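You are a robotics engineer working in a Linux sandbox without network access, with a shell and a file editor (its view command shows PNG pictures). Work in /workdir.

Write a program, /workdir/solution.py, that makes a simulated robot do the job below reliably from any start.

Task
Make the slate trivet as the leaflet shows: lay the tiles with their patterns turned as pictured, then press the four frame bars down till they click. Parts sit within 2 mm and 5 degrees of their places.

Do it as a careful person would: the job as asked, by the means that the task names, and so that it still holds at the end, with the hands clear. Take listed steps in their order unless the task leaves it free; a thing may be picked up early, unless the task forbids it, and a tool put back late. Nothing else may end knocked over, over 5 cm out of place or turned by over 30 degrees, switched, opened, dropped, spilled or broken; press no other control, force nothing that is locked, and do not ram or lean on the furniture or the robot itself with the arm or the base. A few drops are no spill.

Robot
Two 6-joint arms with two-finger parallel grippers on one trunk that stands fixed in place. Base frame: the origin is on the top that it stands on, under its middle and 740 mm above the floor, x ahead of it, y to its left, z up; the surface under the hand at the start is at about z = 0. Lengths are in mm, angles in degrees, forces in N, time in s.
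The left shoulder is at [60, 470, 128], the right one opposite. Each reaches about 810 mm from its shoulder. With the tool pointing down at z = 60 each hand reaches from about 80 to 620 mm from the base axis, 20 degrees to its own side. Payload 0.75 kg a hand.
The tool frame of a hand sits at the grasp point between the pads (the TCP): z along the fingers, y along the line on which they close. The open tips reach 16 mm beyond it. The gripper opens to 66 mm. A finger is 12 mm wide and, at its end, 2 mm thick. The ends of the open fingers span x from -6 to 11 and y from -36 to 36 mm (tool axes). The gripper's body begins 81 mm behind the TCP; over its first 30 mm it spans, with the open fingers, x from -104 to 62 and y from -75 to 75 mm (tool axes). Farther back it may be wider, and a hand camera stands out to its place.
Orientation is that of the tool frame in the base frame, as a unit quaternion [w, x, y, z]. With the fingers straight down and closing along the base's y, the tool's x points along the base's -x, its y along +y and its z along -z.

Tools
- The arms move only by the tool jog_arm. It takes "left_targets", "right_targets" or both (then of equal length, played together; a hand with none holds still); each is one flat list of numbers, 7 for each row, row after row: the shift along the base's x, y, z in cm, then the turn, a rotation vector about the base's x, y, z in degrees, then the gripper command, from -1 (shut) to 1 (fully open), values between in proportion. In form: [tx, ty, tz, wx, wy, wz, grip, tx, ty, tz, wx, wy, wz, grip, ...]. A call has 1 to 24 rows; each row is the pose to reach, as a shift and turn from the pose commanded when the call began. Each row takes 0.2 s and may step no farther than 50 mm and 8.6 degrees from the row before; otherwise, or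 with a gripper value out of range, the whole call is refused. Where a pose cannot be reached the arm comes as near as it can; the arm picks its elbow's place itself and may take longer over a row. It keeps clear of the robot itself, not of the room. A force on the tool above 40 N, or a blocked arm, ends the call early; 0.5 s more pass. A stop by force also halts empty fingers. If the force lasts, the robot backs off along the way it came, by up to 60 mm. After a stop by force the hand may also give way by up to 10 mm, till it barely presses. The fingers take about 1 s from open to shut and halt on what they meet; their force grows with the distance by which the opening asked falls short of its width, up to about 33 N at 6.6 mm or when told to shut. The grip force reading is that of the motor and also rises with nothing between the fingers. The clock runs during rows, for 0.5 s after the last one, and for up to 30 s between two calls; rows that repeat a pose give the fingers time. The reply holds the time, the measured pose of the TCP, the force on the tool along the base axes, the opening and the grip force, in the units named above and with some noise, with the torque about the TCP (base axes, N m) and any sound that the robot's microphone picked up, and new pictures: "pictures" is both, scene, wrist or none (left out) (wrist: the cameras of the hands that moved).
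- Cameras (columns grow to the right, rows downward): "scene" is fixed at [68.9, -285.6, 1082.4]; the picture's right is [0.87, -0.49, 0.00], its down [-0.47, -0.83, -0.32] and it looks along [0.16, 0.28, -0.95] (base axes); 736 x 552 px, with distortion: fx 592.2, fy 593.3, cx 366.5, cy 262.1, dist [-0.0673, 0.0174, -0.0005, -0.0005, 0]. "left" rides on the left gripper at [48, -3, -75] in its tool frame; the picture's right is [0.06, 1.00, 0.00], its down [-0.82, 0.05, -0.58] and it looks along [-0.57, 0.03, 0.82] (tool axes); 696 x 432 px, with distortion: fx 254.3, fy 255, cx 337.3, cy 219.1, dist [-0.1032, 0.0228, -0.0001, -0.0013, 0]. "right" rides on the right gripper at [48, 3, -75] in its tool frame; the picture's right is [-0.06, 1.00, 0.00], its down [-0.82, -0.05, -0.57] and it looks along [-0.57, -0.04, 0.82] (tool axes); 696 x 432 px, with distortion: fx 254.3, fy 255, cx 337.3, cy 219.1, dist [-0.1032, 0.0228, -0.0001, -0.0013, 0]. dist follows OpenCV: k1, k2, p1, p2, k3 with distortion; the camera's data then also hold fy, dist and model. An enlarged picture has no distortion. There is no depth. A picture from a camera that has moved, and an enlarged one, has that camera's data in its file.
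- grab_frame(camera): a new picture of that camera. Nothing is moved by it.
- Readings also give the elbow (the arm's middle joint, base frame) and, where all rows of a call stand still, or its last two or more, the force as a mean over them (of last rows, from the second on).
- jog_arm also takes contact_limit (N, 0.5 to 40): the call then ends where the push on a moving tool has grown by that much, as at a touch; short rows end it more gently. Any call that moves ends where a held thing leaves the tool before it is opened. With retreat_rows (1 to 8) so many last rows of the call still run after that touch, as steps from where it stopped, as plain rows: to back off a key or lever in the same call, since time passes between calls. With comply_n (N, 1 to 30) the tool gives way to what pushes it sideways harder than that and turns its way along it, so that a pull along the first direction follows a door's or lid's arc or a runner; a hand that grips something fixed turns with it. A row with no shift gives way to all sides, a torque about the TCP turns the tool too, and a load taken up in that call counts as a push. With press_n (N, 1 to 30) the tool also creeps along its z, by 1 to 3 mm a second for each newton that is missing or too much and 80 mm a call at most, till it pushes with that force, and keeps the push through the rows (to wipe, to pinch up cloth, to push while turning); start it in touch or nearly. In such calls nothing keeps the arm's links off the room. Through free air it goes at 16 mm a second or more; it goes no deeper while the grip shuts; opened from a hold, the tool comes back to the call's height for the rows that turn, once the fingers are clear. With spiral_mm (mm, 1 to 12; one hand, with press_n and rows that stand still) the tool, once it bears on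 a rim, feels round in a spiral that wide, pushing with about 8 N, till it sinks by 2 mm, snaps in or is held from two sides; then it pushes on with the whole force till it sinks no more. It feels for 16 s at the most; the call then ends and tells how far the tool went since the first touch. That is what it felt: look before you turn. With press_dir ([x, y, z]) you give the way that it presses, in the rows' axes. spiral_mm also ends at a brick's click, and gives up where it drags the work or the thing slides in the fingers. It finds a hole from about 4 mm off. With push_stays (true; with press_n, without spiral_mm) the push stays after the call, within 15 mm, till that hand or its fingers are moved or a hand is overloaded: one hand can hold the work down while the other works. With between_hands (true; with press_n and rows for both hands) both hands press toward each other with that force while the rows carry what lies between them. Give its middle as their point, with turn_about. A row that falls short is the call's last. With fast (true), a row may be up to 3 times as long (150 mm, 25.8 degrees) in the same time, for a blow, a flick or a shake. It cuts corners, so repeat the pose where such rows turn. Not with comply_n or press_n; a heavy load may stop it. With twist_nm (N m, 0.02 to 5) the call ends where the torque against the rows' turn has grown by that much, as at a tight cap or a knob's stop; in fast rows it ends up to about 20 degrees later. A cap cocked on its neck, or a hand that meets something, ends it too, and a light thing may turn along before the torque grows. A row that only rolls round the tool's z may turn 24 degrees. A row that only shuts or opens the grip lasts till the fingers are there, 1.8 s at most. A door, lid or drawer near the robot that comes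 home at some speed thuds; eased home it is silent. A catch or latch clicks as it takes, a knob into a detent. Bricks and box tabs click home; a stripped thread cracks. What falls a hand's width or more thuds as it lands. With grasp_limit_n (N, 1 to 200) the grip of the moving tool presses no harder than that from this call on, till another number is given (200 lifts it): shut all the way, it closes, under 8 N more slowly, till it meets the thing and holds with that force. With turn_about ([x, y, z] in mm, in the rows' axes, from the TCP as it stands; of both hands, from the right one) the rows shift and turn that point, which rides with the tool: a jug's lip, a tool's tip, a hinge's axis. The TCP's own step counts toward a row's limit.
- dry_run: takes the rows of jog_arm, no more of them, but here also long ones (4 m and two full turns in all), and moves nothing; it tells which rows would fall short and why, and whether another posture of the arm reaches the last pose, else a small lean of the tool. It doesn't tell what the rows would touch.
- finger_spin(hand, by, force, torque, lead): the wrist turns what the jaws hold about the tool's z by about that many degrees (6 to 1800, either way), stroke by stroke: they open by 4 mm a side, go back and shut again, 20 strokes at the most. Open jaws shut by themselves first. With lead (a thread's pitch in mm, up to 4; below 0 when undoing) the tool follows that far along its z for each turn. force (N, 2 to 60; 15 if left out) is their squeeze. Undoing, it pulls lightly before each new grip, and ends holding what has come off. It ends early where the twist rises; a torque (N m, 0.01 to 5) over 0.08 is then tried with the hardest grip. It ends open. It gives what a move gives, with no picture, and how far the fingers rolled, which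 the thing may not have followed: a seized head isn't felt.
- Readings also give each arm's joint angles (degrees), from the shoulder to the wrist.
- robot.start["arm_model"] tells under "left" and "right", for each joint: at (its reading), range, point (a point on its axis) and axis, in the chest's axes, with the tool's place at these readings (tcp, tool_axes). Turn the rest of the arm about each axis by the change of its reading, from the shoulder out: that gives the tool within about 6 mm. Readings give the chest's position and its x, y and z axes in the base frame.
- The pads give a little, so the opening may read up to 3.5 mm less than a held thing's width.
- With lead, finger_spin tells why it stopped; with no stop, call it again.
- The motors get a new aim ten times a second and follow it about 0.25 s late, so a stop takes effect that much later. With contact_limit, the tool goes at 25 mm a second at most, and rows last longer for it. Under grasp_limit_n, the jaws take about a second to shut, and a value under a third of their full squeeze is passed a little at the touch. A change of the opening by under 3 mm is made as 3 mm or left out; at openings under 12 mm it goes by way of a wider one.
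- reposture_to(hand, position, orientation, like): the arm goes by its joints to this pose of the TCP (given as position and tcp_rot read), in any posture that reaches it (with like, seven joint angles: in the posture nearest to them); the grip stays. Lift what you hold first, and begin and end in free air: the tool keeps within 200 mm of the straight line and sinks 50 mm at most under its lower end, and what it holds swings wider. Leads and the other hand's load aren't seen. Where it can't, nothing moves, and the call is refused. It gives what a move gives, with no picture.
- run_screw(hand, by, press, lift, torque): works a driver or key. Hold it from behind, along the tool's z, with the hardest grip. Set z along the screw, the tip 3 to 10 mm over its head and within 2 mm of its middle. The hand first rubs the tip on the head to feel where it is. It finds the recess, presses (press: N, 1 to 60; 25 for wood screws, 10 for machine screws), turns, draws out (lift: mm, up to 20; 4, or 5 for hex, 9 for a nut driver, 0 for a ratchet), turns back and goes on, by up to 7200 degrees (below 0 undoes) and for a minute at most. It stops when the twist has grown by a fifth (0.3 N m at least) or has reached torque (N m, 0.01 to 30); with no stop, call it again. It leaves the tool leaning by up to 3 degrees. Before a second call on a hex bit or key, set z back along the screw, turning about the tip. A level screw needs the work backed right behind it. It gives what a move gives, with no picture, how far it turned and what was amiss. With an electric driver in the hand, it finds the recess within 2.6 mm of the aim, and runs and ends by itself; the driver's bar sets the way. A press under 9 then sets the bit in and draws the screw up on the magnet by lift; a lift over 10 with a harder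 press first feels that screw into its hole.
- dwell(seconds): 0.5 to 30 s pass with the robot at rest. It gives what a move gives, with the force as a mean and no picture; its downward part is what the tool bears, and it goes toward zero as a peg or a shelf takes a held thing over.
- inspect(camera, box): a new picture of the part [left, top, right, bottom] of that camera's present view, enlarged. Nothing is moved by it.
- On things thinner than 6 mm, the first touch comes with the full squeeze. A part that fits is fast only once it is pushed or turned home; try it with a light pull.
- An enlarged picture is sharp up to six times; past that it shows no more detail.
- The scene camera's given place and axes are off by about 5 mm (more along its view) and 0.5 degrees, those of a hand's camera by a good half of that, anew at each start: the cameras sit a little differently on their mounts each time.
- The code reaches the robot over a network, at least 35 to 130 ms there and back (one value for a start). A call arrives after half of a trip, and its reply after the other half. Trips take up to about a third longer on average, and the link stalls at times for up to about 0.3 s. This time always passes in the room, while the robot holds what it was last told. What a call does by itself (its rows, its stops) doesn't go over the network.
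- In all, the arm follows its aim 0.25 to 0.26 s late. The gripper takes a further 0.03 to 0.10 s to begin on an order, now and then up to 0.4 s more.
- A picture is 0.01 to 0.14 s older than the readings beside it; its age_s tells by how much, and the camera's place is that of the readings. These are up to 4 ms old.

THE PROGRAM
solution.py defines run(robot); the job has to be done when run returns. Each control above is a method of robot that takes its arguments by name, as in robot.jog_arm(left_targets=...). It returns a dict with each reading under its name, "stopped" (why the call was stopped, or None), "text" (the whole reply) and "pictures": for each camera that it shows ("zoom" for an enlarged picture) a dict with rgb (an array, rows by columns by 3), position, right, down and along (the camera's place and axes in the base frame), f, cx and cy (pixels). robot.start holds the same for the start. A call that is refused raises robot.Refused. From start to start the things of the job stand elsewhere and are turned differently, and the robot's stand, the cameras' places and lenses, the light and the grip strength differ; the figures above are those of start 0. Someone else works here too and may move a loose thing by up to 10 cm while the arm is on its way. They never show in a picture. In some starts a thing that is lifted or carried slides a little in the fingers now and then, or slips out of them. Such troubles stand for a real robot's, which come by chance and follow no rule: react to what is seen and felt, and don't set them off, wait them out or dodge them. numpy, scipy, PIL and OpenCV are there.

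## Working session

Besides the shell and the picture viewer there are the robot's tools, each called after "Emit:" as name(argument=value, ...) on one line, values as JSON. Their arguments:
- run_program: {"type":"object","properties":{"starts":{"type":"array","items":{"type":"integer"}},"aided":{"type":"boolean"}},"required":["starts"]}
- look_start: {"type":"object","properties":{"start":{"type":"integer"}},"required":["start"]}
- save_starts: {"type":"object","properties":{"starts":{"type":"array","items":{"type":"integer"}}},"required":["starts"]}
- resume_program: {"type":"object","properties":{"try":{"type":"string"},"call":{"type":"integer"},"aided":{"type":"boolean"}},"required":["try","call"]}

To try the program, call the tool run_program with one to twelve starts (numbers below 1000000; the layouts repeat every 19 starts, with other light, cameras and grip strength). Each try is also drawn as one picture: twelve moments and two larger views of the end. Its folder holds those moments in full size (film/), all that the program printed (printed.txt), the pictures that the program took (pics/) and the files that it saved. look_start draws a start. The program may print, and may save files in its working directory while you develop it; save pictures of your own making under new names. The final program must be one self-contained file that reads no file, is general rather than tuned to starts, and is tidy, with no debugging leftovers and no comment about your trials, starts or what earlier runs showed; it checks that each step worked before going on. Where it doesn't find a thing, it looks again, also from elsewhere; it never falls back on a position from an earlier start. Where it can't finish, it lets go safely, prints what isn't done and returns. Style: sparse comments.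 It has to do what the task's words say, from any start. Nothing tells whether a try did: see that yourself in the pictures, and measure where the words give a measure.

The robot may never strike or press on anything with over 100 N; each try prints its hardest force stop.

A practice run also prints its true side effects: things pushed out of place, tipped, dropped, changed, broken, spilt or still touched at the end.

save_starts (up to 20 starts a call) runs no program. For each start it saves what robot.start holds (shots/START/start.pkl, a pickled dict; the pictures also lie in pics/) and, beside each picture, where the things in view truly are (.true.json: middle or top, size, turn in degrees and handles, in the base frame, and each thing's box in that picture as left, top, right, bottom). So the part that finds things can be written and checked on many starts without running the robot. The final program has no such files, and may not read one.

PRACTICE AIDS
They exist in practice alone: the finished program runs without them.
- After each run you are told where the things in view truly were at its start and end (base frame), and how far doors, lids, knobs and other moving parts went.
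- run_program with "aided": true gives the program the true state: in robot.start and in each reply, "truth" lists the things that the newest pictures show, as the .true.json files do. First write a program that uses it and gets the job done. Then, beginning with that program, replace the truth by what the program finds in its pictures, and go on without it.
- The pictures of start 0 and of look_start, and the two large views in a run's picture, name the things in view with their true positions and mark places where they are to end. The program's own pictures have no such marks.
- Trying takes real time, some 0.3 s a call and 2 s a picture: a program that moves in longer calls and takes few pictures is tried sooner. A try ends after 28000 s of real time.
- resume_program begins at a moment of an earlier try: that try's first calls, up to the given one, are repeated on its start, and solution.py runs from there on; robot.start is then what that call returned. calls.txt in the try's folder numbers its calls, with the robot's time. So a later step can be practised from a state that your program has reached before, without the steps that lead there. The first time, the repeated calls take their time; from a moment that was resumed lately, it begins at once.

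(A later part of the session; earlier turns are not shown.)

```bash
cd /workdir; cat dev/p7.py
```

```text
# ---------------------------------------------------------------- the job

AHEAD, CLOSE = (180, 0, 516, 210), (150, 20, 530, 257)
WIDE, WIDEST = (110, 0, 570, 287), (70, 0, 610, 337)
QUARTERS = np.arange(0, 360, 90)
PATIENCE = 8

Plan = namedtuple("Plan", "cost part arm grasp opening place target")


def cheapest(plans):
    return sorted(plans, key=lambda plan: plan[0])


class Job:
    def __init__(self, robot):
        self.robot = robot
        self.arms = [Arm(robot, side) for side in ("left", "right")]
        self.places, self.parts = leaflet(), []
        self.active, self.busy, self.held, self.in_hand = None, None, None, None
        self.failed, self.setbacks, self.surveys = [], Counter(), 0

    # ------------------------------------------------------------ getting about

    def others(self, part=None):
        return [other for other in self.parts if other is not part and other is not self.held]

    def nearest_arm(self, T):
        return min(self.arms, key=lambda arm: length(T[:3, 3] - arm.shoulder()) - 60 * (arm is self.active))

    def outline(self, arm, part=None, in_hand=None):
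        points = hand_points(arm.opening)
        if part is not None:
            points = np.vstack([points, apply(in_hand, filled(-part.size / 2, part.size / 2, 14))])
        return points

    def travel(self, arm, T, within=4.0):
        if self.active is not arm:
            self.park()
        self.active = arm
        points = self.outline(arm, self.held, self.in_hand)
        height = carrying_height(self.held, inv(self.in_hand)) if self.held else 50
        way = route(arm, arm.q, T, points, self.others(), height)
        if way is None:
            raise Trouble("there is no clear way")
        arm.follow(way)
        if length(gap(arm.hand(), T)[1]) > within:
            arm.go(T, within)

    def park(self):
        if self.active:
            self.travel(self.active, self.active.placed() @ self.active.rest, 25)
        self.active = None

    def pose_over(self, arm, spot, yaws):
        """The easiest pose with the fingertips at this spot on the trivet."""
        poses = []
        for yaw, pitch in itertools.product(yaws, (0, -10, 10, -20, 20)):
            T = pose(Z * yaw, spot) @ pose(Y * pitch)
            poses.append((strain(arm, T) + (pitch / 13) ** 2 + abs(wrap(yaw - heading(arm.hand()))) / 90, T))
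        for cost, T in cheapest(poses):
            if cost < np.inf and clearance(apply(shifted(z=14) @ T, hand_points(OPEN)), arm.placed(), []) > 2:
                return T
        raise Trouble("a spot on the base is out of reach")

    # ------------------------------------------------------------ looking

    def sight_base(self, arm, view, doubt=(0.5, 0.5, 0.5, 1.5, 1.5, 1.5), tries=100):
        """Fits the base in a hand's picture and learns from it; gives the base as the arm sees it."""
        boxes = [(inv(view.pose) @ part.T, part.size) for part in self.parts]
        laid = [part for part in self.parts if part.place]
        found = fit(view, inv(view.pose), lambda eye: trivet_edges(laid, eye), doubt,
                    arm.hand(view.q)[:3, 3], boxes, tries)
        say("  base", round(found.support, 2), found.pieces, np.r_[gap(arm.hand(view.q), inv(found.T) @ inv(arm.eye))], found.spread)  # DEV
        if found.support < 0.7 or found.pieces < 11:
            return None
        arm.learn(view, found)
        return view.pose @ found.T

    def base_view(self, arm, view):
        """The view, placed by the base itself where that shows."""
        base = self.sight_base(arm, view)
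        if base is not None:
            view.pose = inv(base) @ view.pose
        return view

    def calibrate(self, arm):
        arm.sightings = []
        for x, y, z, yaw, pitch in ((-25, 50, 120, 0, 0), (-50, 60, 150, 0, -10), (0, 90, 70, -90, -15),
                                    (-50, 40, 70, -170, 0), (-30, 50, 60, 20, 15), (-30, 80, 70, -130, -20),
                                    (-60, 90, 60, -30, -15), (-70, 70, 80, -60, 0)):
            T = pose(Z * yaw * arm.sign, (x, y * arm.sign, z)) @ pose(Y * pitch)
            if len(arm.sightings) < 5 and arm.solve(T) is not None:
                self.travel(arm, T, 10)
                doubt = np.repeat((1.5, 5) if arm.sightings else (3.5, 12), 3)
                self.sight_base(arm, arm.look(AHEAD), doubt, 300 if arm.sightings else 900)
        say("errors", arm.errors, arm.placed()[:3, 3])  # DEV
        return len(arm.sightings) >= 3

    def base_guesses(self):
        """Where the base may stand: by the scene camera first, then by the hands' cameras."""
        yield spot_base(View(self.robot.start["pictures"]["scene"]))
        self.park()
        yield spot_base(View(self.robot.grab_frame(camera="scene")["pictures"]["scene"]))
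        for arm, x in itertools.product(self.arms, (270, 220)):
            self.park()
            arm.go(arm.placed() @ shifted(x, arm.sign * 120, 330), 20)
            self.active, view = arm, arm.look()
            view.pose = view.given
            yield spot_base(view)

    def set_up(self):
        tag("finger")  # DEV
        for arm in self.arms:
            arm.set_grip(OPEN)
            for _ in range(4):
                if arm.find_fingers():
                    break
                arm.go(shifted(-15, arm.sign * 45, 0) @ arm.hand(), 10)
        tag("calib")  # DEV
        for arm in self.arms:
            arm.go(arm.placed() @ arm.rest, 25, step=35)
        for base in self.base_guesses():
            if base is not None:
                for arm in self.arms:
                    arm.stand, arm.errors = inv(base), 0 * arm.errors
                if all(self.calibrate(arm) for arm in self.arms):
                    return
        raise Trouble("the base was not found")

    def lacking(self):
        return Counter(place.kind for place in self.places) - Counter(part.kind for part in self.parts)

    def survey(self):
        """Looks over the whole table, each time from elsewhere, for the parts that are not in place."""
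        tag("survey")  # DEV
        views, (y, z) = [], ((240, 250), (190, 260), (290, 265))[self.surveys % 3]
        self.surveys += 1
        for arm in sorted(self.arms, key=lambda arm: arm is not self.active):
            arm.set_grip(OPEN)
            for x, pitch in ((220, 26), (235, 3), (315, 0), (350, -14)):
                self.travel(arm, arm.placed() @ pose(Y * pitch, (x, arm.sign * y, z)), 15)
                views += [arm.look((20, 0, 360, 212)), arm.look((320, 0, 660, 212))]
        earlier = [part for part in self.parts if not part.place]
        self.parts = [part for part in self.parts if part.place]
        self.parts += parts_in(views, arm.placed(), self.parts)
        for view in views:  # glare hides a part from one side only
            if self.lacking():
                self.parts += [part for part in parts_in([view], arm.placed(), self.parts) if part.kind in self.lacking()]
        for part in earlier:
            if part.kind in self.lacking() and all(box_distance(part.T[:3, 3], *other.box()) > 5 for other in self.parts):
                self.parts.append(part)
        say("survey", len(self.parts), self.lacking())  # DEV

    def look_over(self, arm, xy, height, yaws, box=WIDE):
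        """A picture of xy from about above it, with the first of these headings that can be had."""
        arm.grip = OPEN
        for back, pitch, yaw in itertools.product((0, 40, 80), (0, -15), yaws):
            aim = pose(Z * yaw, (*xy, 0)) @ pose(Y * pitch) @ shifted(10 - 0.12 * height - back, 0, height)
            if arm.solve(aim) is None or clearance(apply(aim, hand_points(OPEN)), arm.placed(), []) < 5:
                continue
            try:
                self.travel(arm, aim, 10)
            except Trouble:
                continue
            return arm.look(box)
        raise Trouble("there is no place to look from")

    def look_around(self, arm, kind, xy):
        """Looks from two sides for a part of this kind, near xy, that is not known yet."""
        tag("again")  # DEV
        for height, turn in ((150, 0), (210, 180)):
            yaws = [-arm.sign * (turn + more) for more in (0, 45, 90, -45)]
            view = self.look_over(arm, xy, height, yaws, WIDEST)
            found = [new for new in parts_in([view], arm.placed(), self.parts) if new.kind == kind]
            if not found and self.busy and (abs(xy) < BASE / 2 + 50).all():
                found = filter(None, [part_on_trivet(self.base_view(arm, view), kind, self.parts)])
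            for new in sorted(found, key=lambda new: -new.score):
                say("found again", kind, new.T[:3, 3], new.T[:2, 3] - xy, round(lean(new.T)), round(new.score))  # DEV
                return new
        return None

    def find_again(self, arm, part):
        self.parts.remove(part)
        new = self.look_around(arm, part.kind, part.T[:2, 3])
        if new:
            part.T = new.T
            self.parts.append(part)

    def confirm(self, view, part, doubt):
        """Refines a part's pose from the view; False if it is not there."""
        found = measure(view, part.kind, part.T, doubt, self.others(part))
        say("  part", part.kind, round(found.support, 2), found.pieces, np.r_[gap(part.T, found.T)], found.spread)  # DEV
        named = found.support > 0.7 and found.pieces > 13 and recognise(view, part.kind, found.T)
        if named:
            part.kind, part.T = named
        return bool(named)

    # ------------------------------------------------------------ choosing

    def neighbours(self, place, direction):
        """Whether a laid tile adjoins the place on this side."""
        beside = place.T[:3, 3] + PITCH * direction
        return any(other.part and length(other.T[:3, 3] - beside) < 20 for other in self.places[:12])

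    def holds(self, part):
        """Plans, as yet without a goal, for taking the part where it lies."""
        found, lying, others = [], resting(part), self.others(part)
        for arm, (cost, grasp) in itertools.product(self.arms, grasps(part)):
            T = lying @ grasp
            if length(T[:3, 3] - arm.shoulder()) > 720 or strain(arm, T) == np.inf:
                continue
            cost += 0.5 * strain(arm, T) + 6 * sum(length(np.r_[gap(T, tried)]) < 25 for tried in self.failed)
            for spare, risk in ((11, 0), (6, 4)):
                opening = part.width(inv(grasp)) + spare
                room = min(clearance(apply(shifted(z=up) @ T, hand_points(opening)), arm.placed(), others)
                           for up in (0, 12, 55))
                if room > 1:
                    found.append(Plan(cost + risk + 1.5 * max(0, 4.2 - room), part, arm, grasp, opening, None, None))
                    break
        return cheapest(found)

    def fit_cost(self, arm, place, target, grasp):
        T = target @ grasp
        if place.kind in HOLES and abs(abs(grasp[0, 3]) - HOLES[place.kind]) > 5:
            return np.inf  # held elsewhere than at a hole, a bar pivots in the fingers when it meets the peg
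        if lean(T) > 24 or strain(arm, T) == np.inf:
            return np.inf
        if clearance(apply(shifted(z=14) @ T, hand_points(54)), arm.placed(), []) < 2:
            return np.inf
        cost = strain(arm, T) + 0.5 * (arm is not self.active)
        if place.kind not in HOLES:
            jaws = np.round(T[:3, 1])
            cost += (0, 3, 30)[self.neighbours(place, jaws) + self.neighbours(place, -jaws)]
            tips = apply(T, [Y * 26, Y * -26])
            cost += 2 * (length(tips[:, None, :2] - PEG_FEET[:, :2]).min() < 12)
        return cost

    def options(self, part):
        """Plans that bring the part straight to a free place."""
        found = []
        places = [place for place in self.places if place.kind == part.kind and not place.part
                  and all(other.place or place.distance(other) > 1 for other in self.others(part))]
        for hold, place in itertools.product(self.holds(part), places):
            for target in place.poses:
                way = length(target[:3, 3] - part.T[:3, 3]) / 250 + abs(wrap(heading(target) - heading(part.T))) / 300
                cost = hold.cost + way + self.fit_cost(hold.arm, place, target, hold.grasp)
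                if cost < 40:
                    found.append(hold._replace(cost=cost, place=place, target=target))
        return cheapest(found)

    def free_spots(self, part):
        """Poses on the mat, well apart, where the part can be put down; the roomy and near ones first."""
        spots, chosen = [], []
        for x, y, yaw in itertools.product(range(-150, 51, 20), range(-320, 321, 20), (0, 90)):
            T = pose(Z * yaw, (x, y, MAT_TOP + part.size[2] / 2))
            points = apply(T, filled(-part.size / 2, part.size / 2, 14))
            if (points[:, :2] > MAT[0] + 8).all() and (points[:, :2] < MAT[1] - 8).all():
                boxes = [(np.eye(4), (*(BASE + 16), 60))] + [other.box() for other in self.others(part)]
                room = min(box_distance(points, *box).min() for box in boxes)
                far = length(T[:3, 3] - (-100, 0, 0)) + length(T[:3, 3] - part.T[:3, 3])
                spots += [(far + 15 * max(0, 25 - room), T)] * int(room > 10)
        for _, T in cheapest(spots):
            if all(length(T[:3, 3] - other[:3, 3]) > 50 for other in chosen):
                chosen.append(T)
        return chosen

    def detours(self, part):
        """Plans that put the part down on the mat, from where it can be brought straight to a place."""
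        holds, found, now = self.holds(part)[:20], [], part.T
        for spot in self.free_spots(part)[:12] if holds else ():
            part.T = spot
            onward = self.options(part)
            part.T = now
            for hold, turn in itertools.product(holds if onward else (), QUARTERS[::1 + (part.kind in HOLES)]):
                target = setting_down(part, spot @ pose(Z * turn), hold.grasp)
                T, arm = target @ hold.grasp, hold.arm
                cost = 6 + onward[0].cost + hold.cost + strain(arm, T) + abs(wrap(heading(target) - heading(now))) / 200
                if cost < np.inf and clearance(apply(T, hand_points(hold.opening)), arm.placed(), self.others(part)) > 2:
                    found.append(hold._replace(cost=cost, target=target))
            if len(found) > 60:
                break
        return cheapest(found)

    def passable(self, plan, start=None):
        points = self.outline(plan.arm, plan.part, inv(plan.grasp))
        start = plan.arm.solve(resting(plan.part) @ plan.grasp) if start is None else start
        end = shifted(z=28) @ plan.target @ plan.grasp
        return route(plan.arm, start, end, points, self.others(plan.part), carrying_height(plan.part, plan.grasp)) is not None

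    def choose(self, parts):
        """The best plan for one of these parts, or None."""
        plans = cheapest(plan for part in parts for plan in self.options(part)[:12])
        best = next(filter(self.passable, plans), None)
< truncated lines 297-411 >
..., to be checked again."""
        for other in self.places[:12]:
            if other.part and place.distance(other.part) < 5.3:
                other.checked = False

    # ------------------------------------------------------------ tiles

    def lay_tile(self, arm, place, target):
        """Sets the tile's leading corner into the pocket and slides it home against the ribs."""
        tag("lay")  # DEV
        part, base, inward = self.held, np.eye(4), np.zeros(3)
        for axis in (X, Y):
            ahead, behind = self.neighbours(place, axis), self.neighbours(place, -axis)
            if not (ahead and behind):
                inward += axis * (ahead - behind or -np.sign(target[:3, 3] @ axis) or 1)
        tilted = about(target[:3, 3] - Z * TILE[2] / 2, 2.5 * np.cross(Z, inward)) @ target

        def hand_at(shift):
            return base @ shifted(*shift) @ tilted @ inv(self.in_hand)

        def off():
            return gap(base @ target, arm.hand() @ self.in_hand)[1]

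        def report(name):  # DEV
            say("  " + name, np.r_[gap(base @ target, arm.hand() @ self.in_hand)], arm.force)  # DEV

        self.travel(arm, hand_at(30 * Z - 2.5 * inward))
        base = self.aim_held(arm, CLOSE)
        arm.go(hand_at(16 * Z - 2.5 * inward), 2, step=8)
        base = self.aim_held(arm, CLOSE)
        arm.go(hand_at(8 * Z - 2.2 * inward), (1.2, 1.2, 2), step=4)
        say("  inward", inward); report("above")  # DEV
        for depth in (1, 4, 7):
            arm.push(hand_at(-depth * Z - 2.2 * inward), steps=5)
            report("down")  # DEV
            if off()[2] < 3.8:
                break
        down = -(depth + 1) * Z
        arm.push(hand_at(down + 2 * inward))
        report("slid")  # DEV
        outward = unit(target[:3, 3] - arm.shoulder())
        for short, axis in itertools.product((0.3, 1.0), sorted((X, Y), key=lambda axis: abs(axis @ outward))):
            way = axis * (inward @ axis)
            for force in (2, 4, 6):
                if off() @ way > -short:
                    break
                arm.push(hand_at(off() * (X + Y - axis) + way + down), force * way)
                report(f"slid {way[:2]} {force}")  # DEV
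        arm.relax()
        report("relaxed")  # DEV
        jaws = arm.hand()[:3, 1]
        self.let_go(arm, 5, -1.5 * jaws * (jaws @ inward))
        part.T = target

    def seated(self, arm, part, place):
        """Measures a tile on the base from two sides, and tells whether it lies flat in its pocket."""
        tag("check")  # DEV
        arm.grip, top = OPEN, CORNERS[1::2] * TILE
        yaws, normal, right = QUARTERS, 0, 0
        for _ in range(2):
            T = self.pose_over(arm, apply(part.T, Z * 10), yaws)
            self.travel(arm, shifted(z=30) @ T, 8)
            view = self.base_view(arm, arm.look(CLOSE))
            if not self.confirm(view, part, (2.5, 2.5, 2, 2, 2, 1.5)):
                raise Trouble("a laid tile is not to be seen")
            rays = unit(apply(part.T, top) - view.pose[:3, 3])
            across = np.eye(3) - rays[:, :, None] * rays[:, None]
            normal, right = normal + across, right + across @ view.pose[:3, 3]
            yaws = [yaw for yaw in yaws if abs(wrap(yaw - heading(T))) > 45]
        corners = np.linalg.solve(normal, right[..., None])[..., 0]
        u, v = unit(top[:, :2].T @ corners)
        part.T = frame([u, v, np.cross(u, v)], corners.mean(0)) @ shifted(z=-TILE[2] / 2)
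        turn, shift = gap(place.nearest(part.T), part.T)
        heights = apply(part.T, top)[:, 2] - TILE[2]
        say("SEAT", part.kind, place.T[:2, 3], turn, shift, heights)  # DEV
        if np.ptp(heights) > 1.9 or heights.mean() > 1.3 or abs(shift[:2]).max() > 1.5 or abs(turn[2]) > 3:
            return False
        part.T = shifted(*np.clip(shift, -0.8, 0.8) * (X + Y)) @ place.nearest(part.T) @ pose(Z * turn[2])
        return True

    def seat_tile(self, arm, part, place):
        for _ in range(5):
            if self.seated(arm, part, place):
                return
            turn, shift = gap(part.T, place.nearest(part.T))
            if not place.has_about(part):
                break
            downhill = part.T[:3, 2] / np.sin(np.radians(3.6))
            self.disturb(place)
            self.drag(arm, apply(part.T, Z * TILE[2] / 2), turn, shift, unit((shift + downhill) * (X + Y)), 16)
            part.T = place.nearest(part.T)
        raise Trouble("a tile does not settle in its pocket")

    # ------------------------------------------------------------ bars

    def lay_bar(self, arm, place, target):
        """Tips the bar, threads the hole between the fingers on to its peg, and lowers the other end."""
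        tag("lay")  # DEV
        part, span = self.held, 2 * HOLES[place.kind]
        hole = np.sign(inv(self.in_hand)[0, 3]) * X * span / 2 - Z * part.size[2] / 2
        peg, base = apply(target, hole), np.eye(4)
        tipped = np.degrees(10 / span) * unit(np.cross(Z, peg - target[:3, 3]))

        def hand_at(shift, turn=tipped):
            return base @ about(peg, turn, shift) @ target @ inv(self.in_hand)

        def off():
            return apply(inv(base) @ arm.hand() @ self.in_hand, hole) - peg

        self.travel(arm, hand_at(36 * Z))
        self.check_hold(arm, arm.look(WIDE))
        for _ in range(4):
            arm.go(hand_at(25 * Z), 3, step=8)
            base = self.aim_held(arm, WIDE)
            arm.push(hand_at(20 * Z))
            for height in (16.5, 13.5, 13):
                if height > 13 or length(off()[:2]) > 1:
                    arm.ease(hand_at(height * Z))
            say("  over", off(), arm.force, apply(self.in_hand, hole))  # DEV
            arm.feel()
            self.check_hold(arm, arm.look(WIDE))
            say("  threaded", off(), arm.force)  # DEV
            if off()[2] < 9 and length(off()[:2]) < 5:
                break
            arm.go(shifted(z=22 - off()[2]) @ arm.hand(), 6, step=5)
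        else:
            raise Trouble("a bar does not go on to its peg")
        at, swings = off() * (X + Y) + 4 * Z, np.degrees(2.2 / span) * np.array([0, 0, 1, 1, -1, -1, 1, 1, -1, -1, 0])
        arm.follow([arm.goal(hand_at(at, share * tipped + swing * Z))
                    for share, swing in zip(np.linspace(0.75, 0, len(swings)), swings)], touching=True)
        say("  level", np.r_[gap(base @ target, arm.hand() @ self.in_hand)], arm.force)  # DEV
        arm.relax()
        jaws = arm.hand()[:3, 1]
        self.let_go(arm, 5, jaws * np.sign(jaws @ target[:3, 3]))
        part.T = shifted(z=3) @ target

    def hole_errors(self, arm, part, place):
        """Looks how far each hole of a bar on the base is from being home on its peg."""
        tag("check")  # DEV
        now = heading(arm.hand())
        yaws = sorted(heading(place.T) + QUARTERS[1::2], key=lambda yaw: abs(wrap(yaw - now)))
        view = self.base_view(arm, self.look_over(arm, place.T[:2, 3], 85, yaws + [now]))
        if not self.confirm(view, part, (3, 2, 1, 2, 2, 4)):
            raise Trouble("a laid bar is not to be seen")
        holes = np.array([X, -X]) * HOLES[part.kind]
        say("PEGS", part.kind, (apply(part.T, holes) - apply(place.nearest(part.T), holes)).ravel())  # DEV
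        return apply(part.T, holes) - apply(place.nearest(part.T), holes)

    def press_bar(self, arm, place, along):
        """Presses on the bar with the shut fingers, harder each time; tells whether it clicked."""
        tag("press")  # DEV
        T = self.pose_over(arm, apply(place.T, (along, 0, SIZES[place.kind][2] / 2)), QUARTERS)
        arm.grip = 0
        self.travel(arm, shifted(z=22) @ T)
        arm.go(shifted(z=10) @ T, 2)
        arm.sounds["snap"] = arm.sounds["click"] = 0
        for force in (2, 6, 10, 14):
            arm.push(T, -Z * force)
            clicked = arm.sounds["snap"] + arm.sounds["click"] > 0
            say("  press", force, np.r_[gap(T, arm.hand())], arm.force, clicked)  # DEV
            if clicked and force > 2 or length(arm.force) > 30 or length(gap(T, arm.hand())[1][:2]) > 6:
                break
        arm.relax()
        arm.go(shifted(z=22) @ T, 8)
        return clicked

    def seat_bar(self, arm, part, place):
        """Slides an end that rests on its peg into line, then presses the bar home; tells whether it clicked."""
        spots, clicked = [0.0, 0.8, -0.8], False
        for _ in range(8):
            off = self.hole_errors(arm, part, place)
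            threaded = (off[:, 2] < 6.5) & (length(off[:, :2]) < 2.5)
            if not (threaded.any() and place.has_about(part)):
                break
            if not threaded.all():
                end = threaded.argmin()
                spot = apply(part.T, ((1 - 2 * end) * (HOLES[part.kind] - 10), 0, part.size[2] / 2))
                self.drag(arm, spot, 0, -off[end], unit(-off[end] * (X + Y)), 0)
                part.T = shifted(z=4) @ place.nearest(part.T)
            elif spots and not clicked:
                clicked = self.press_bar(arm, place, spots.pop(0) * HOLES[part.kind])
            else:
                part.T = place.nearest(part.T)
                return clicked
        raise Trouble("a bar is not on its pegs")

    # ------------------------------------------------------------ the whole

    def settle(self, arm, part, place):
        """Sees a part that lies at its place right home."""
        self.busy, part.nudged = part, True
        part.place = place.part = None
        if part.kind in HOLES:
            place.checked = self.seat_bar(arm, part, place)
        else:
            self.seat_tile(arm, part, place)
            place.checked = True
        part.place, place.part = place, part

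    def step(self, kind):
        """Brings one part of this kind nearer to its place."""
        loose = [part for part in self.parts if part.kind == kind and not part.place]
        if not loose:
            return self.search(kind)
        for part, place in itertools.product(loose, self.places):
            if not place.part and place.has_about(part) and not (part.nudged and self.choose([part])):
                return self.settle(self.nearest_arm(place.T), part, place)
        astray = [part for part in loose if (abs(part.T[:2, 3]) < BASE / 2).all()]
        plan = astray and self.choose(astray) or self.choose(loose)
        if plan is None:
            self.survey()
            raise Trouble(f"no {kind} piece can be reached")
        say("TAKE", kind, plan.arm.side, round(plan.cost, 1), plan.part.T[:3, 3], round(lean(plan.part.T)), "grasp", turn_of(plan.grasp), plan.grasp[:3, 3], plan.opening, "to", plan.target[:3, 3], bool(plan.place))  # DEV
        self.busy = plan.part
        if not self.pick(plan):
            self.setbacks[kind] += 0.3
        elif plan.place is None:
            self.setbacks[kind] += 0.3
            self.put_down(plan.arm, plan.target)
        else:
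            self.disturb(plan.place)
            (self.lay_bar if kind in HOLES else self.lay_tile)(plan.arm, plan.place, plan.target)
            self.settle(plan.arm, plan.part, plan.place)

    def search(self, kind):
        self.setbacks[kind] += 1.5
        self.survey()
        if all(part.place for part in self.parts if part.kind == kind):
            self.busy = True
            self.parts += filter(None, [self.look_around(self.active, kind, np.zeros(2))])

    def free_hand(self):
        """Gets the working hand empty and up, putting down on the mat what it still holds."""
        tag("recover")  # DEV
        arm, part = self.active, self.held
        arm.relax()
        if part and arm.opening > arm.grip + 3:
            grasp = inv(self.in_hand)
            targets = [setting_down(part, spot @ pose(Z * turn), grasp)
                       for spot in self.free_spots(part) for turn in (0, 180)]
            for target in sorted(targets, key=lambda T: length(np.r_[gap(T @ grasp, arm.hand())])):
                plan = Plan(strain(arm, target @ grasp), part, arm, grasp, 0, None, target)
                if plan.cost < 10 and self.passable(plan, arm.q):
                    return self.put_down(arm, target)
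        if part:
            part.T, self.held = arm.hand() @ self.in_hand, None
        if arm.hand()[2, 3] < 30:
            arm.set_grip(arm.opening + 5)
            arm.go(shifted(z=32 - arm.hand()[2, 3]) @ arm.hand(), 8, step=8)

    def recover(self):
        """Frees the hand after a mishap and looks where the part has got to."""
        if self.active:
            self.free_hand()
            if self.busy in self.parts and not self.busy.place:
                self.find_again(self.active, self.busy)

    def attempt(self, action, *arguments):
        try:
            action(*arguments)
            return True
        except (Trouble, self.robot.Refused) as trouble:
            print(f"Setback: {trouble}.")
            say("TROUBLE", trouble)  # DEV
            return False

    def next_action(self):
        """The tiles, a look at those that may have been disturbed, the bars, and such a look again."""
        if sum(arm.sounds.pop("pop", 0) for arm in self.arms):  # a bar has sprung loose
            for place in self.places[12:]:
                if place.part:
                    place.part.place = place.part = None
        kinds = [place.kind for place in self.places if not place.part and self.setbacks[place.kind] < PATIENCE]
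        tiles = [kind for kind in kinds if kind not in HOLES]
        astray = [part for part in self.parts if not part.place and part.kind in kinds]
        doubtful = [place for place in self.places[:12] if place.part and not place.checked
                    and all(place.distance(part) > 15 for part in astray)]
        if doubtful and not tiles and not (kinds and any(place.part for place in self.places[12:])):
            hand = (self.active or self.arms[0]).hand()
            place = min(doubtful, key=lambda place: length(gap(place.T, hand)[1]))
            return place.kind, self.settle, self.nearest_arm(place.T), place.part, place
        if kinds:
            kind = min(tiles or kinds, key=lambda kind: self.setbacks[kind] > PATIENCE / 2)
            return kind, self.step, kind
        return None

    def work(self):
        if self.attempt(self.set_up):
            self.attempt(self.survey)
            for kind, *action in itertools.islice(iter(self.next_action, None), 120):
                self.busy = None
                if not self.attempt(*action):
                    self.setbacks[kind] += 1
                    any(self.attempt(self.recover) for _ in range(3))
        self.attempt(self.park)
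        for place in self.places:
            if not (place.part and place.checked):
                name = f"{place.kind} {'bar' if place.kind in HOLES else 'tile'}"
                print(f"Not done: the {name} at {place.T[:2, 3]} is not known to be home.")
        say("END")  # DEV


def run(robot):
    Job(robot).work()
```

```bash
cd /workdir; sed -n 295,415p dev/p7.py
```

```text
        plans = cheapest(plan for part in parts for plan in self.options(part)[:12])
        best = next(filter(self.passable, plans), None)
        if best is None or best.cost > 14:
            plans = [plan for part in parts for plan in self.detours(part)[:30]] + [best] * bool(best)
            best = next(filter(self.passable, cheapest(plans)), None)
        return best

    # ------------------------------------------------------------ taking and carrying

    def pick(self, plan):
        """Takes the part; False if it has to be chosen anew because it is not as it was thought to be."""
        tag("pick")  # DEV
        arm, part, grasp = plan.arm, plan.part, plan.grasp
        kind, before, width = part.kind, part.T, part.width(inv(grasp))
        up = unit((part.T @ grasp)[:3, 2] * 0.3 + Z * 0.7)
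        arm.grip = OPEN
        self.failed.append(part.T @ grasp)
        if kind in HOLES:
            yaws = sorted(heading(part.T) + QUARTERS[1::2], key=lambda yaw: abs(wrap(yaw + 40 * arm.sign)))
            view = self.look_over(arm, part.T[:2, 3], 105, yaws + [0, -90 * arm.sign], (130, 0, 550, 262))
            there = identify(view, bar_guesses(part.T[:2, 3], heading(part.T), part.size[0]), self.others(part))
            if there:
                part.kind = there.kind
                part.T = min((there.T, there.T @ pose(Z * 180)), key=lambda T: length(gap(T, before)[0]))
        else:
            self.travel(arm, shifted(*up * 45) @ part.T @ grasp)
            there = self.confirm(arm.look(CLOSE), part, (4, 4, 4, 4, 4, 3))
        if there:
            turn, shift = gap(before, part.T)
            if part.kind != kind or length(turn) > 12 or length(shift) > 15:
                self.failed.pop()
                return False
            arm.grip = plan.opening
            self.travel(arm, shifted(*up * 18) @ part.T @ grasp, 2.5 if plan.opening > width + 8 else 1.2)
            there = self.confirm(arm.look(CLOSE), part, (1, 0.4, 1, 1, 1, 0.6) if kind in HOLES else (1.5,) * 6)
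        if not there:
            self.find_again(arm, part)
            return False
        T = part.T @ grasp
        arm.go(shifted(*up) @ T, (2, 2, 1.5), rounds=3, step=6)
        if abs(gap(arm.hand(), T)[1] @ up) > 0.9:
            arm.go(T, (2, 2, 0.9), rounds=3)
        say("  grasp", np.r_[gap(T, arm.hand())], arm.force)  # DEV
        if length(gap(arm.hand(), T)[1]) > 4.5 or gap(T, arm.hand())[1] @ up > 3:
            raise Trouble("the fingers did not get down beside the part")
        arm.set_grip(width - 10)
        say("  width", arm.opening, np.r_[gap(T, arm.hand())], arm.force)  # DEV
        if not width - 5 < arm.opening < width + 1.5:
            raise Trouble("the part was not gripped")
        self.failed.pop()
        turn, shift = gap(inv(grasp), inv(arm.hand()) @ part.T)
        self.held, self.in_hand = part, about(inv(grasp)[:3, 3], turn * Y, shift * (X + Z)) @ inv(grasp)
        part.nudged = False
        return True

    def check_hold(self, arm, view):
        """Measures how the held part sits between the fingers, where it may have slid."""
        part, hand = self.held, arm.hand(view.q)
        into = inv(view.pose) @ hand
        for loose in (1, 3) if arm.opening > arm.grip + 3 else ():
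            doubt = np.array([0.4, 4 * loose, 0.4, 3 * loose, 0.4, 1.5 * loose])
            if abs(self.in_hand[1, 0]) > 0.7:
                doubt = doubt[[1, 0, 2, 4, 3, 5]]
            found = fit(view, into @ self.in_hand, lambda eye: part_edges(part.kind, eye), doubt,
                        inv(self.in_hand)[:3, 3])
            say("  hold", round(found.support, 2), found.pieces, np.r_[gap(self.in_hand, inv(into) @ found.T)], found.spread, arm.opening)  # DEV
            if found.support > 0.6:
                self.in_hand = inv(into) @ found.T
                part.T = hand @ self.in_hand
                return
        raise Trouble("the part is not in the hand as it should be")

    def aim_held(self, arm, box):
        """Measures the held part and the base in one picture; gives the base as the arm sees it."""
        view = arm.look(box)
        self.check_hold(arm, view)
        base = self.sight_base(arm, view)
        return np.eye(4) if base is None else base

    def let_go(self, arm, spare, aside=np.zeros(3)):
        """Opens the fingers a little and lifts them clear."""
        part, T = self.held, arm.hand()
        part.T = T @ self.in_hand
        self.held, arm.grip = None, part.width(self.in_hand) + spare
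        arm.follow([arm.goal(shifted(*aside) @ T)] * 3)
        arm.go(shifted(*(aside + 14 * T[:3, 2])) @ T, 6, step=5)

    def put_down(self, arm, target):
        tag("down")  # DEV
        part = self.held
        self.travel(arm, shifted(z=28) @ target @ inv(self.in_hand))
        arm.go(shifted(z=5) @ target @ inv(self.in_hand), 2, step=8)
        arm.push(shifted(z=-2) @ target @ inv(self.in_hand))
        arm.relax()
        self.let_go(arm, 9)
        part.T = pose(Z * heading(part.T), (*part.T[:2, 3], MAT_TOP + part.size[2] / 2))

    def drag(self, arm, spot, turn, shift, way, opening):
        """Sets the fingertips on a spot of a part and slides it, on past the goal along the way."""
        tag("nudge")  # DEV
        T = self.pose_over(arm, spot, QUARTERS)
        arm.grip = opening
        self.travel(arm, shifted(z=20) @ T)
        arm.go(shifted(z=9) @ T, 3)
        arm.push(shifted(z=-2) @ T, -3 * Z, 5)
        say("  touch", np.r_[gap(T, arm.hand())], arm.force, shift, way)  # DEV
        goal = about(spot, turn * Z, shift * (X + Y)) @ arm.hand()
        for force in (1, 3, 5):
            arm.push(shifted(*(2 * way - 3 * Z)) @ goal, force * way - 3 * Z, 3 + int(length(shift) / 4))
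            say("  drag", np.r_[gap(goal, arm.hand())], arm.force)  # DEV
            if gap(goal, arm.hand())[1] @ way > 0.8:
                break
        arm.relax()
        arm.go(shifted(z=14) @ arm.hand(), 6, step=5)

    def disturb(self, place):
        """Marks the tiles round a place, where the fingers have worked, to be checked again."""
        for other in self.places[:12]:
            if other.part and place.distance(other.part) < 5.3:
                other.checked = False
```

```bash
cd /workdir; cat dev/p4.py
```

```text
# ---------------------------------------------------------------- the arms

class Trouble(Exception):
    """A step did not work out as it should."""


JOINTS = [0, 1, 3, 4, 5, 6]
PLAY = np.array([0.12, 0.6, 0.35, 0.15, 0.2, 0.15])
STIFFNESS = np.array([1.0, 3.5, 2.5, 1.5, 2.5, 1.0])  # N m per degree
TIP = shifted(3.5, 0, 16) @ pose((0, 180, 0))
OPEN = 66.0
# Spread of an arm's unknowns: joint zeros, sag, hand mount, and the robot's pose in the world.
ARM_DOUBT = np.r_[[2.5] * 6, 0.3, 0.3, [0.4] * 3, [1.0] * 3, 0.05, 0.05, 2.0, 30, 30, 1.0]


class Arm:
    """One arm, moved in the world frame through a model that its camera keeps calibrated."""

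    def __init__(self, robot, side):
        self.robot, self.side = robot, side
        self.sign = 1 if side == "left" else -1
        model = robot.start["arm_model"][side]
        chest = np.array(robot.start["chest position"])
        self.zero = np.array(model["at"], float)[JOINTS]
        self.limits = np.array(model["range"], float)[JOINTS]
        self.pivots = np.array(model["point"])[JOINTS] + chest
        self.axes = unit(np.array(model["axis"])[JOINTS])
        self.tool = frame(model["tool_axes"], model["tcp"] + chest)
        self.stand, self.errors, self.sightings = np.eye(4), np.zeros(len(ARM_DOUBT)), []
        self.rest, self.sounds, self.strains = shifted(270, self.sign * 430, 220), Counter(), {}
        self.read(robot.start)
        self.aim, self.slack, self.bias, self.grip = self.q, np.zeros(6), np.zeros(6), OPEN
        self.mount = inv(self.chain(self.q)[0]) @ View(robot.start["pictures"][side]).given
        self.eye = inv(TIP) @ self.mount

    def chain(self, q):
        """The tool's pose and each joint's pivot and axis, in the robot's frame."""
        T, pivots, axes = np.eye(4), [], []
        for pivot, axis, angle in zip(self.pivots, self.axes, q - self.zero):
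            pivots.append(apply(T, pivot))
            axes.append(T[:3, :3] @ axis)
            link = pose(axis * angle)
            link[:3, 3] = pivot - link[:3, :3] @ pivot
            T = T @ link
        return T @ self.tool, np.array(pivots), np.array(axes)

    def jacobian(self, q):
        T, pivots, axes = self.chain(q)
        return T, np.vstack([axes.T, np.radians(np.cross(axes, T[:3, 3] - pivots)).T])

    def placed(self, errors=None):
        """The robot's frame in the world."""
        errors = self.errors if errors is None else errors
        return pose(errors[14:17], errors[17:]) @ self.stand

    def shoulder(self):
        return apply(self.placed(), self.pivots[1])

    def hand(self, q=None, errors=None):
        q = self.q if q is None else q
        errors = self.errors if errors is None else errors
        upper, fore = np.sin(np.radians(q[1] + 11)), np.cos(np.radians(q[1] + q[2] - 90))
        true = q + errors[:6] + np.r_[0, errors[6] * (upper + fore), errors[7] * fore, 0, 0, 0]
        return self.placed(errors) @ self.chain(true)[0] @ TIP @ pose(errors[8:11], errors[11:14])

    def joints_for(self, tool, q):
        """The joint readings, near q, at which the robot reports this tool pose."""
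        for _ in range(4):
            T, J = self.jacobian(q)
            J = J / np.repeat([0.06, 0.04], 3)[:, None]
            miss = np.r_[gap(T, tool)] / np.repeat([0.06, 0.04], 3)
            q = q + np.linalg.solve(J.T @ J + 10 * np.eye(6), J.T @ miss)
        return q

    def read(self, reply):
        w, *xyz = reply[self.side + "_tcp_rot"]
        tool = frame(Rotation.from_quat([*xyz, w]).as_matrix().T, reply[self.side + "_position"])
        self.q = self.joints_for(tool, np.array(reply[self.side + "_joint angles"], float)[JOINTS])
        self.opening = reply[self.side + "_grip_width"]
        self.force = np.array(reply[self.side + "_force"])
        self.sounds.update(sound for sound in ("snap", "click", "pop") if sound in str(reply.get("heard")))

    def solve(self, T, q=None):
        """Joints that put the hand at T, or None if it is out of reach."""
        robot = self.placed()
        if q is None:
            out = apply(inv(robot), apply(T, 200 * Z)) - self.pivots[1]
            bearing = -self.sign * np.degrees(np.arctan2(out[1], out[0]))
            q = np.array([bearing, 20, 80, 0, 80, wrap(bearing + self.sign * heading(T))])
        for _ in range(25):
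            turn, shift = gap(self.hand(q), T)
            if length(turn) < 0.01 and length(shift) < 0.03:
                inside = (q > self.limits[:, 0] + 6) & (q < self.limits[:, 1] - 6)
                return q if inside.all() and q[2] > 30 else None
            J = self.jacobian(q + self.errors[:6])[1]
            tip = robot[:3, :3].T @ (shift + np.cross(np.radians(turn), T[:3, :3] @ TIP[:3, 3]))
            step = np.linalg.solve(J.T @ J + 1e-3 * np.eye(6), J.T @ np.r_[turn @ robot[:3, :3], tip])
            q = q + step * min(1, 20 / abs(step).max())
        return None

    def line(self, start, end, step=25.0):
        """Joints along the straight way between two postures."""
        a, b = self.hand(start)[:3, 3], self.hand(end)[:3, 3]
        count = int(max(length(b - a) / step, abs(end - start).max() / 6)) + 1
        way = []
        for t in np.arange(1, count) / count:
            q = start + t * (end - start)
            T = self.hand(q)
            T[:3, 3] = a + t * (b - a)
            straight = self.solve(T, q)
            way.append(q if straight is None else straight)
        return way + [end]

    def send(self, aims):
        """Commands these joints, a row or more each."""
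        rows, last = [], self.aim
        for aim in aims:
            turn, shift = gap(self.chain(last)[0], self.chain(aim)[0])
            count = int(max(length(turn) / 8, length(shift) / 45)) + 1
            rows += list(np.linspace(last, aim, count + 1)[1:])
            last = aim
        for first in range(0, len(rows), 20):
            start, targets = self.chain(self.aim)[0], []
            for aim in rows[first:first + 20]:
                turn, shift = gap(start, self.chain(aim)[0])
                targets += [*(shift / 10), *turn, self.grip / 33 - 1]
            reply = self.robot.jog_arm(**{self.side + "_targets": [float(v) for v in targets]})
            self.aim = aim
            self.read(reply)
            if reply["stopped"]:
                self.aim, self.slack, self.bias = self.q, np.zeros(6), np.zeros(6)
                raise Trouble(f"the {self.side} arm was stopped: {reply['stopped']}")

    def follow(self, way, touching=False):
        """Runs through these joints, leading each by its friction. In free air it ends unloaded."""
        last, aims = self.aim - self.bias - self.slack if touching else self.q, []
        if not touching:
            self.bias = self.aim - self.q - self.slack
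        for q in way:
            self.slack = np.clip(self.slack + 4 * (q - last), -PLAY, PLAY)
            aims.append(q + self.bias + self.slack)
            last = q
        aims += [aims[-1]] * 2
        if not touching:
            aims.append(aims[-1] - self.slack)
            self.slack = np.zeros(6)
        self.send(aims)
        if not touching:
            self.bias = self.aim - self.q

    def goal(self, T):
        q = self.solve(T, self.q)
        q = self.solve(T) if q is None else q
        if q is None:
            raise Trouble("a pose is out of reach")
        return q

    def go(self, T, within=3.0, rounds=4, step=20.0):
        """Moves the hand straight to T and corrects until it is within so many mm (or mm per axis)."""
        goal = self.goal(T)
        for _ in range(rounds):
            self.follow(self.line(self.q, goal, step))
            turn, shift = gap(self.hand(), T)
            if (abs(shift) < within).all() and length(turn) < 0.7 * np.max(within) or length(self.force) > 7.5:
                break

    def push(self, T, force=(0, 0, 0), steps=3):
        """Aims at T against what the hand touches, and so far past it that the soft joints give this force."""
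        goal, last = self.goal(T), self.aim - self.bias - self.slack
        _, pivots, axes = self.chain(goal)
        into = inv(self.placed())
        torques = np.cross(axes, apply(into, T[:3, 3]) - pivots) @ into[:3, :3] @ force / 1000
        self.follow(np.linspace(last, goal + torques / STIFFNESS, steps + 1)[1:], touching=True)

    def ease(self, T):
        """Moves on to T, making up for the error so far, and leaves the joints loaded as they are."""
        self.bias = self.aim - self.q - self.slack
        self.push(T)

    def feel(self):
        """Presses down lightly and feels round in a spiral until the held part sinks."""
        rows = {self.side + "_targets": [0, 0, 0, 0, 0, 0, self.grip / 33 - 1] * 6}
        self.read(self.robot.jog_arm(**rows, press_n=2, press_dir=[0, 0, -1], spiral_mm=4))
        self.aim, self.slack, self.bias = self.q, np.zeros(6), np.zeros(6)

    def relax(self):
        self.slack = np.zeros(6)
        self.send(np.linspace(self.aim, self.q + self.bias, 3)[1:])

    def set_grip(self, opening):
        self.grip = float(np.clip(opening, 0, OPEN))
        self.send([self.aim] * 3)

    def look(self, box=None):
        """A picture from the hand's camera; its `pose` is the camera's place in the world."""
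        if box is None:
            picture = self.robot.grab_frame(camera=self.side)["pictures"][self.side]
        else:
            picture = self.robot.inspect(camera=self.side, box=[int(v) for v in box])["pictures"]["zoom"]
        view = View(picture)
        self.q = view.q = self.joints_for(view.given @ inv(self.mount), self.q)
        view.pose = self.hand() @ self.eye
        for finger in finger_shapes(self.opening):
            view.cover(apply(inv(self.eye), finger), 0.012 * view.focal[0])
        return view

    def find_fingers(self):
        """Measures where the camera really sits from the open fingertips."""
        view = self.look((200, 110, 480, 284))
        view.clear[:] = 1
        found = fit(view, inv(self.mount) @ TIP, lambda eye: finger_edges(self.opening),
                    [0.3, 0.3, 0.3, 3.5, 3.5, 3.5], tries=600)
        say("fingers", self.side, found.support, inv(found.T)[:3, 3])  # DEV
        if found.support > 0.85:
            self.eye = inv(found.T)
        return found.support > 0.85

    def learn(self, view, base):
        """Refines the arm's model from a fit of the base in one of its pictures."""
        self.sightings = self.sightings[:4] + self.sightings[4:][-9:]
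        noise = np.hypot(base.spread / 2, np.repeat([0.12, 0.35], 3))
        self.sightings.append((view.q, inv(base.T) @ inv(self.eye), noise))

        def misses(errors):
            return np.concatenate([np.r_[gap(self.hand(q, errors), seen)] / noise
                                   for q, seen, noise in self.sightings])

        for _ in range(3 if len(self.sightings) < 5 else 1):
            miss = misses(self.errors)
            J = np.stack([misses(self.errors + d) - miss for d in np.diag(ARM_DOUBT * 1e-3)], 1) / 1e-3
            weight = 1 / (1 + (miss / 3) ** 2) if len(self.sightings) > 4 else np.ones(len(miss))
            self.errors = self.errors - ARM_DOUBT * np.linalg.solve(
                (J.T * weight) @ J + np.eye(J.shape[1]), (J.T * weight) @ miss + self.errors / ARM_DOUBT)
        view.pose, self.strains = self.hand(view.q) @ self.eye, {}
```

```bash
cd /workdir; ls runs/020_start33; grep -v "  base\|  part\|hold" runs/020_start33/say.txt | tail -80 | cut -c1-220
```

```text
calls.txt
film
film.png
log.pkl
notes.pkl
pics
printed.txt
say.txt
solution.py
states.pkl
[438] SEAT corner [52. 78.] [-0.    0.03 -0.03] [-0.48  0.22  0.39] [0.37 0.37 0.4  0.4 ]
[444] SEAT rust [52. 26.] [ 0.27 -0.25 -0.01] [-0.29 -0.54  0.09] [-0.13  0.1   0.08  0.31]
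[450] SEAT rust [ 52. -26.] [0.49 0.62 0.18] [-0.6  -0.27  0.11] [ 0.16  0.57 -0.36  0.05]
[456] SEAT sun [  0. -26.] [-0.2   0.53  0.05] [ 0.11 -0.12 -0.12] [-0.26  0.19 -0.42  0.02]
[460] SEAT sun [ 0. 26.] [ 0.44  0.23 -0.05] [-0.29 -0.37 -0.5 ] [-0.22 -0.41 -0.59 -0.78]
[464] SEAT rust [-52.  26.] [-0.22 -0.15 -0.13] [0.06 0.39 0.15] [ 0.18 -0.01  0.3   0.12]
[468] SEAT rust [-52. -26.] [-0.2  -0.13 -0.  ] [-0.08 -0.27 -0.05] [-0.02 -0.19  0.09 -0.08]
[476] SEAT gray [  0. -78.] [-1.   -1.19 -0.22] [-0.57  0.51  0.64] [ 0.55 -0.28  1.55  0.71]
[484] SEAT gray [ 0. 78.] [-0.36 -0.48 -0.06] [ 0.44 -0.02 -0.14] [-0.19 -0.49  0.21 -0.09]
[484] TAKE short left 1.3 [ 12.02 383.5   -6.56] 7 grasp [0. 0. 0.] [-47.6   0.    0. ] 28.0 to [  0.  114.4   6. ] True
[494]   grasp [-0.2   0.4  -0.33 -0.89 -0.76 -1.81] [-0.5  0.3 -1.8]
[495]   width 15.4 [-0.19  0.43  0.08 -0.91 -0.48 -1.81] [1.2 0.4 0. ]
[504]   over [-0.01 -0.26 13.62] [-0.6  0.   0.5] [-4.01  0.06 -3.04]
[506]   threaded [-0.22 -0.68  3.46] [ 1.1 -0.3  2.5]
[507]   level [ 0.09 -0.04  0.03 -0.9  -0.16  2.76] [-0.7  2.4  2.3]
[513] PEGS short [-0.29 -0.75  1.71 -0.29 -0.19  2.52]
[516]   press 2 [-0.06  0.19 -0.16 -0.71  1.15  2.86] [-1.5  3.8 13.6] False
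[517]   press 6 [-0.13 -0.06 -0.23 -0.04  1.56  1.84] [-2.3  2.8 20.5] True
[521] PEGS short [ 0.   -0.52  1.26  0.   -0.48  1.44]
[521] TAKE short right 1.7 [  66.68 -329.97   -5.16] 1 grasp [0. 0. 0.] [-47.6   0.    0. ] 28.0 to [   0.  -114.4    6. ] True
[530]   grasp [ 0.14  0.33  0.05 -0.24  1.46  0.55] [ 0.2 -0.4 -0.9]
[531]   width 15.4 [-0.02  0.33  0.05 -0.22  1.41  0.68] [0.2 0.3 0. ]
[539]   over [-0.02 -0.24 11.83] [-0.2 -0.4  2.7] [-2.74  0.28 -4.72]
[541]   threaded [ 0.09 -0.45  0.72] [ 0.4 -1.3  1.7]
[542]   level [-0.25  0.08  0.21 -0.65 -0.61  2.27] [-1.8 -2.6 -0.8]
[548] PEGS short [-0.22  0.29  1.78 -0.21 -0.48  2.9 ]
[551]   press 2 [ 0.09  0.07 -0.01  0.63  1.32  2.3 ] [-1.8 -2.3 13.8] False
[552]   press 6 [ 0.26 -0.09 -0.08  0.55  1.08  1.38] [-1.2 -1.5 19.4] True
[556] PEGS short [ 0.06  0.14  0.91  0.06 -0.12  1.75]
[556] TAKE long right 0.6 [-158.81  140.59   -4.46] 1 grasp [  0.   0. 180.] [83. -0.  0.] 28.0 to [-88.45   0.     6.  ] True
[562]   grasp [-0.44 -0.09  0.02  0.63 -1.16 -0.43] [-0.9 -2.5 -1. ]
[563]   width 15.7 [-0.44  0.07  0.18  0.29 -0.97 -0.25] [-0.1 -1.8  0.6]
[571]   over [-0.8  -0.98 12.54] [-0.3 -1.3 -0.9] [-2.42 -0.11 -5.11]
[573]   threaded [-0.91 -1.07  3.94] [ 0.2 -0.1  2.8]
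[574]   level [ 0.22 -0.22 -0.32  0.51 -0.3   5.08] [-0.8 -1.3  0.8]
[580] PEGS long [0.42 0.19 2.72 0.18 0.19 1.31]
[583]   press 2 [ 0.18  0.01 -0.1  -0.22  0.46  2.29] [-0.7 -0.3 14.1] False
[584]   press 6 [ 0.3   0.12 -0.1  -0.26  0.38  2.26] [-1.4 -1.3 14.1] False
[585]   press 10 [ 0.3   0.12 -0.1  -0.26  0.28  2.06] [ 0.   1.7 21.6] False
[586]   press 14 [ 0.3   0.01 -0.09 -0.23 -0.11  1.08] [ 1.2  4.6 28.5] True
[590] PEGS long [0.5  0.45 1.8  0.24 0.44 0.27]
[590] TAKE long right 1.5 [-206.31 -207.94  -16.2 ] 10 grasp [0. 0. 0.] [-83.   0.   0.] 28.0 to [88.45  0.    6.  ] True
[599]   grasp [-0.01 -0.05  0.12 -0.75  0.24  0.84] [ 0.2 -0.4  0.1]
[600]   width 16.0 [-0.01 -0.05  0.12 -0.85  0.24  0.94] [-0.3  1.2 -0.2]
[601] TROUBLE the right arm was stopped: stopped in row 5 (right hand): the held thing left the tool; the commanded pose is now the measured one
[605] found again long [-206.54 -206.45   -5.89] [-0.29 -2.56] 4 58
[605] TAKE long right 2.0 [-206.54 -206.45   -5.89] 4 grasp [0. 0. 0.] [89.  0.  0.] 28.0 to [88.45  0.    6.  ] True
[607] TAKE long right 1.5 [-204.78 -207.45   -5.41] 17 grasp [0. 0. 0.] [-83.   0.   0.] 28.0 to [88.45  0.    6.  ] True
[613]   grasp [ 0.17 -0.08 -0.11  1.77  0.78 -0.19] [ 0.1 -0.7 -1.8]
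[614]   width 15.7 [ 0.09  0.17  0.03  1.83  0.83 -0.22] [0.3 0.9 0.5]
[625]   over [-0.58  0.11 13.25] [-0.3  0.4  1.5] [-4.33 -0.11 -6.21]
[627]   threaded [-0.02 -0.81  3.53] [-1.5 -0.6  2.6]
[628]   level [-0.01  0.01 -0.14  0.82 -0.29  3.69] [-2.  -2.6 -0.2]
[635] PEGS long [-0.1  -0.05  1.81  0.2  -0.05  2.38]
[639]   press 2 [-0.    0.07 -0.08 -1.55 -1.25  3.1 ] [1.  1.8 9. ] False
[640]   press 6 [ 0.23 -0.04 -0.07 -1.62 -1.38  3.1 ] [-1.4 -2.   8.3] False
[641]   press 10 [ 0.23 -0.16 -0.06 -1.59 -1.57  2.81] [-1.  -0.2 14.7] False
[642]   press 14 [ 0.23 -0.16 -0.06 -1.49 -1.97  2.31] [-0.7  0.2 21.7] False
[647] PEGS long [-0.43 -0.15  1.64 -0.07 -0.14  2.28]
[656]   press 2 [ 0.42  0.04 -0.22  0.3  -0.23  5.37] [-0.9 -0.2  5.4] False
[657]   press 6 [ 0.43  0.01  0.02  0.16 -0.34  4.66] [ 2.9  4.1 13.8] False
[658]   press 10 [ 0.59  0.04 -0.13  0.15 -0.49  4.48] [ 0.3  1.6 18.3] False
[659]   press 14 [ 0.59  0.04 -0.13 -0.05 -0.59  4.28] [ 0.2  1.6 22.6] False
[666] PEGS long [-0.61 -0.04  1.49 -0.48 -0.03  2.41]
[671]   press 2 [ 0.07 -0.06  0.16 -0.21 -0.11  2.81] [-0.4 -1.4  9.5] False
[672]   press 6 [ 0.3  -0.4   0.18 -0.14 -0.04  2.44] [ 0.5 -0.1 17.6] False
[673]   press 10 [ 0.41 -0.52  0.19 -0.02  0.    1.95] [ 1.6  2.1 23. ] False
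[674]   press 14 [ 0.53 -0.63  0.19 -0.   -0.06  1.75] [ 1.6  2.4 29. ] False
[678] PEGS long [-0.6   0.21  1.66 -0.2   0.21  2.13]
[684] SEAT rust [52. 26.] [-1.33  0.44 -0.03] [-0.41 -0.45  0.28] [ 1.02 -0.09  0.65 -0.46]
[691] SEAT corner [52. 78.] [-0.65  0.52  0.09] [-0.66  0.27  0.11] [-0.38  0.16  0.05  0.6 ]
[695] SEAT gray [ 0. 78.] [-0.02  0.59 -0.07] [ 0.15  0.01 -0.09] [ 0.16  0.15 -0.33 -0.34]
[699] SEAT corner [-52.  78.] [-0.28 -0.16 -0.01] [-0.36 -0.6   0.01] [-0.18 -0.04  0.06  0.19]
[703] SEAT rust [-52.  26.] [-0.81  0.2   0.09] [0.13 0.22 0.26] [ 0.68  0.    0.51 -0.16]
[707] SEAT rust [-52. -26.] [-0.08  0.37 -0.09] [-0.12 -0.32 -0.04] [ 0.15  0.08 -0.16 -0.23]
[715] SEAT corner [-52. -78.] [ 1.04 -0.11  0.12] [ 0.62  0.63 -0.16] [-0.64  0.23 -0.55  0.32]
[719] SEAT gray [  0. -78.] [-0.28 -0.54  0.02] [-0.35  0.55  0.05] [-0.06 -0.3   0.39  0.15]
[723] SEAT corner [ 52. -78.] [ 0.35  0.44 -1.01] [-0.31 -0.03  0.22] [-0.11  0.26  0.17  0.55]
[727] SEAT rust [ 52. -26.] [ 0.55 -0.21  0.06] [-0.76 -0.34  0.27] [-0.05  0.4   0.13  0.58]
[729] END
```

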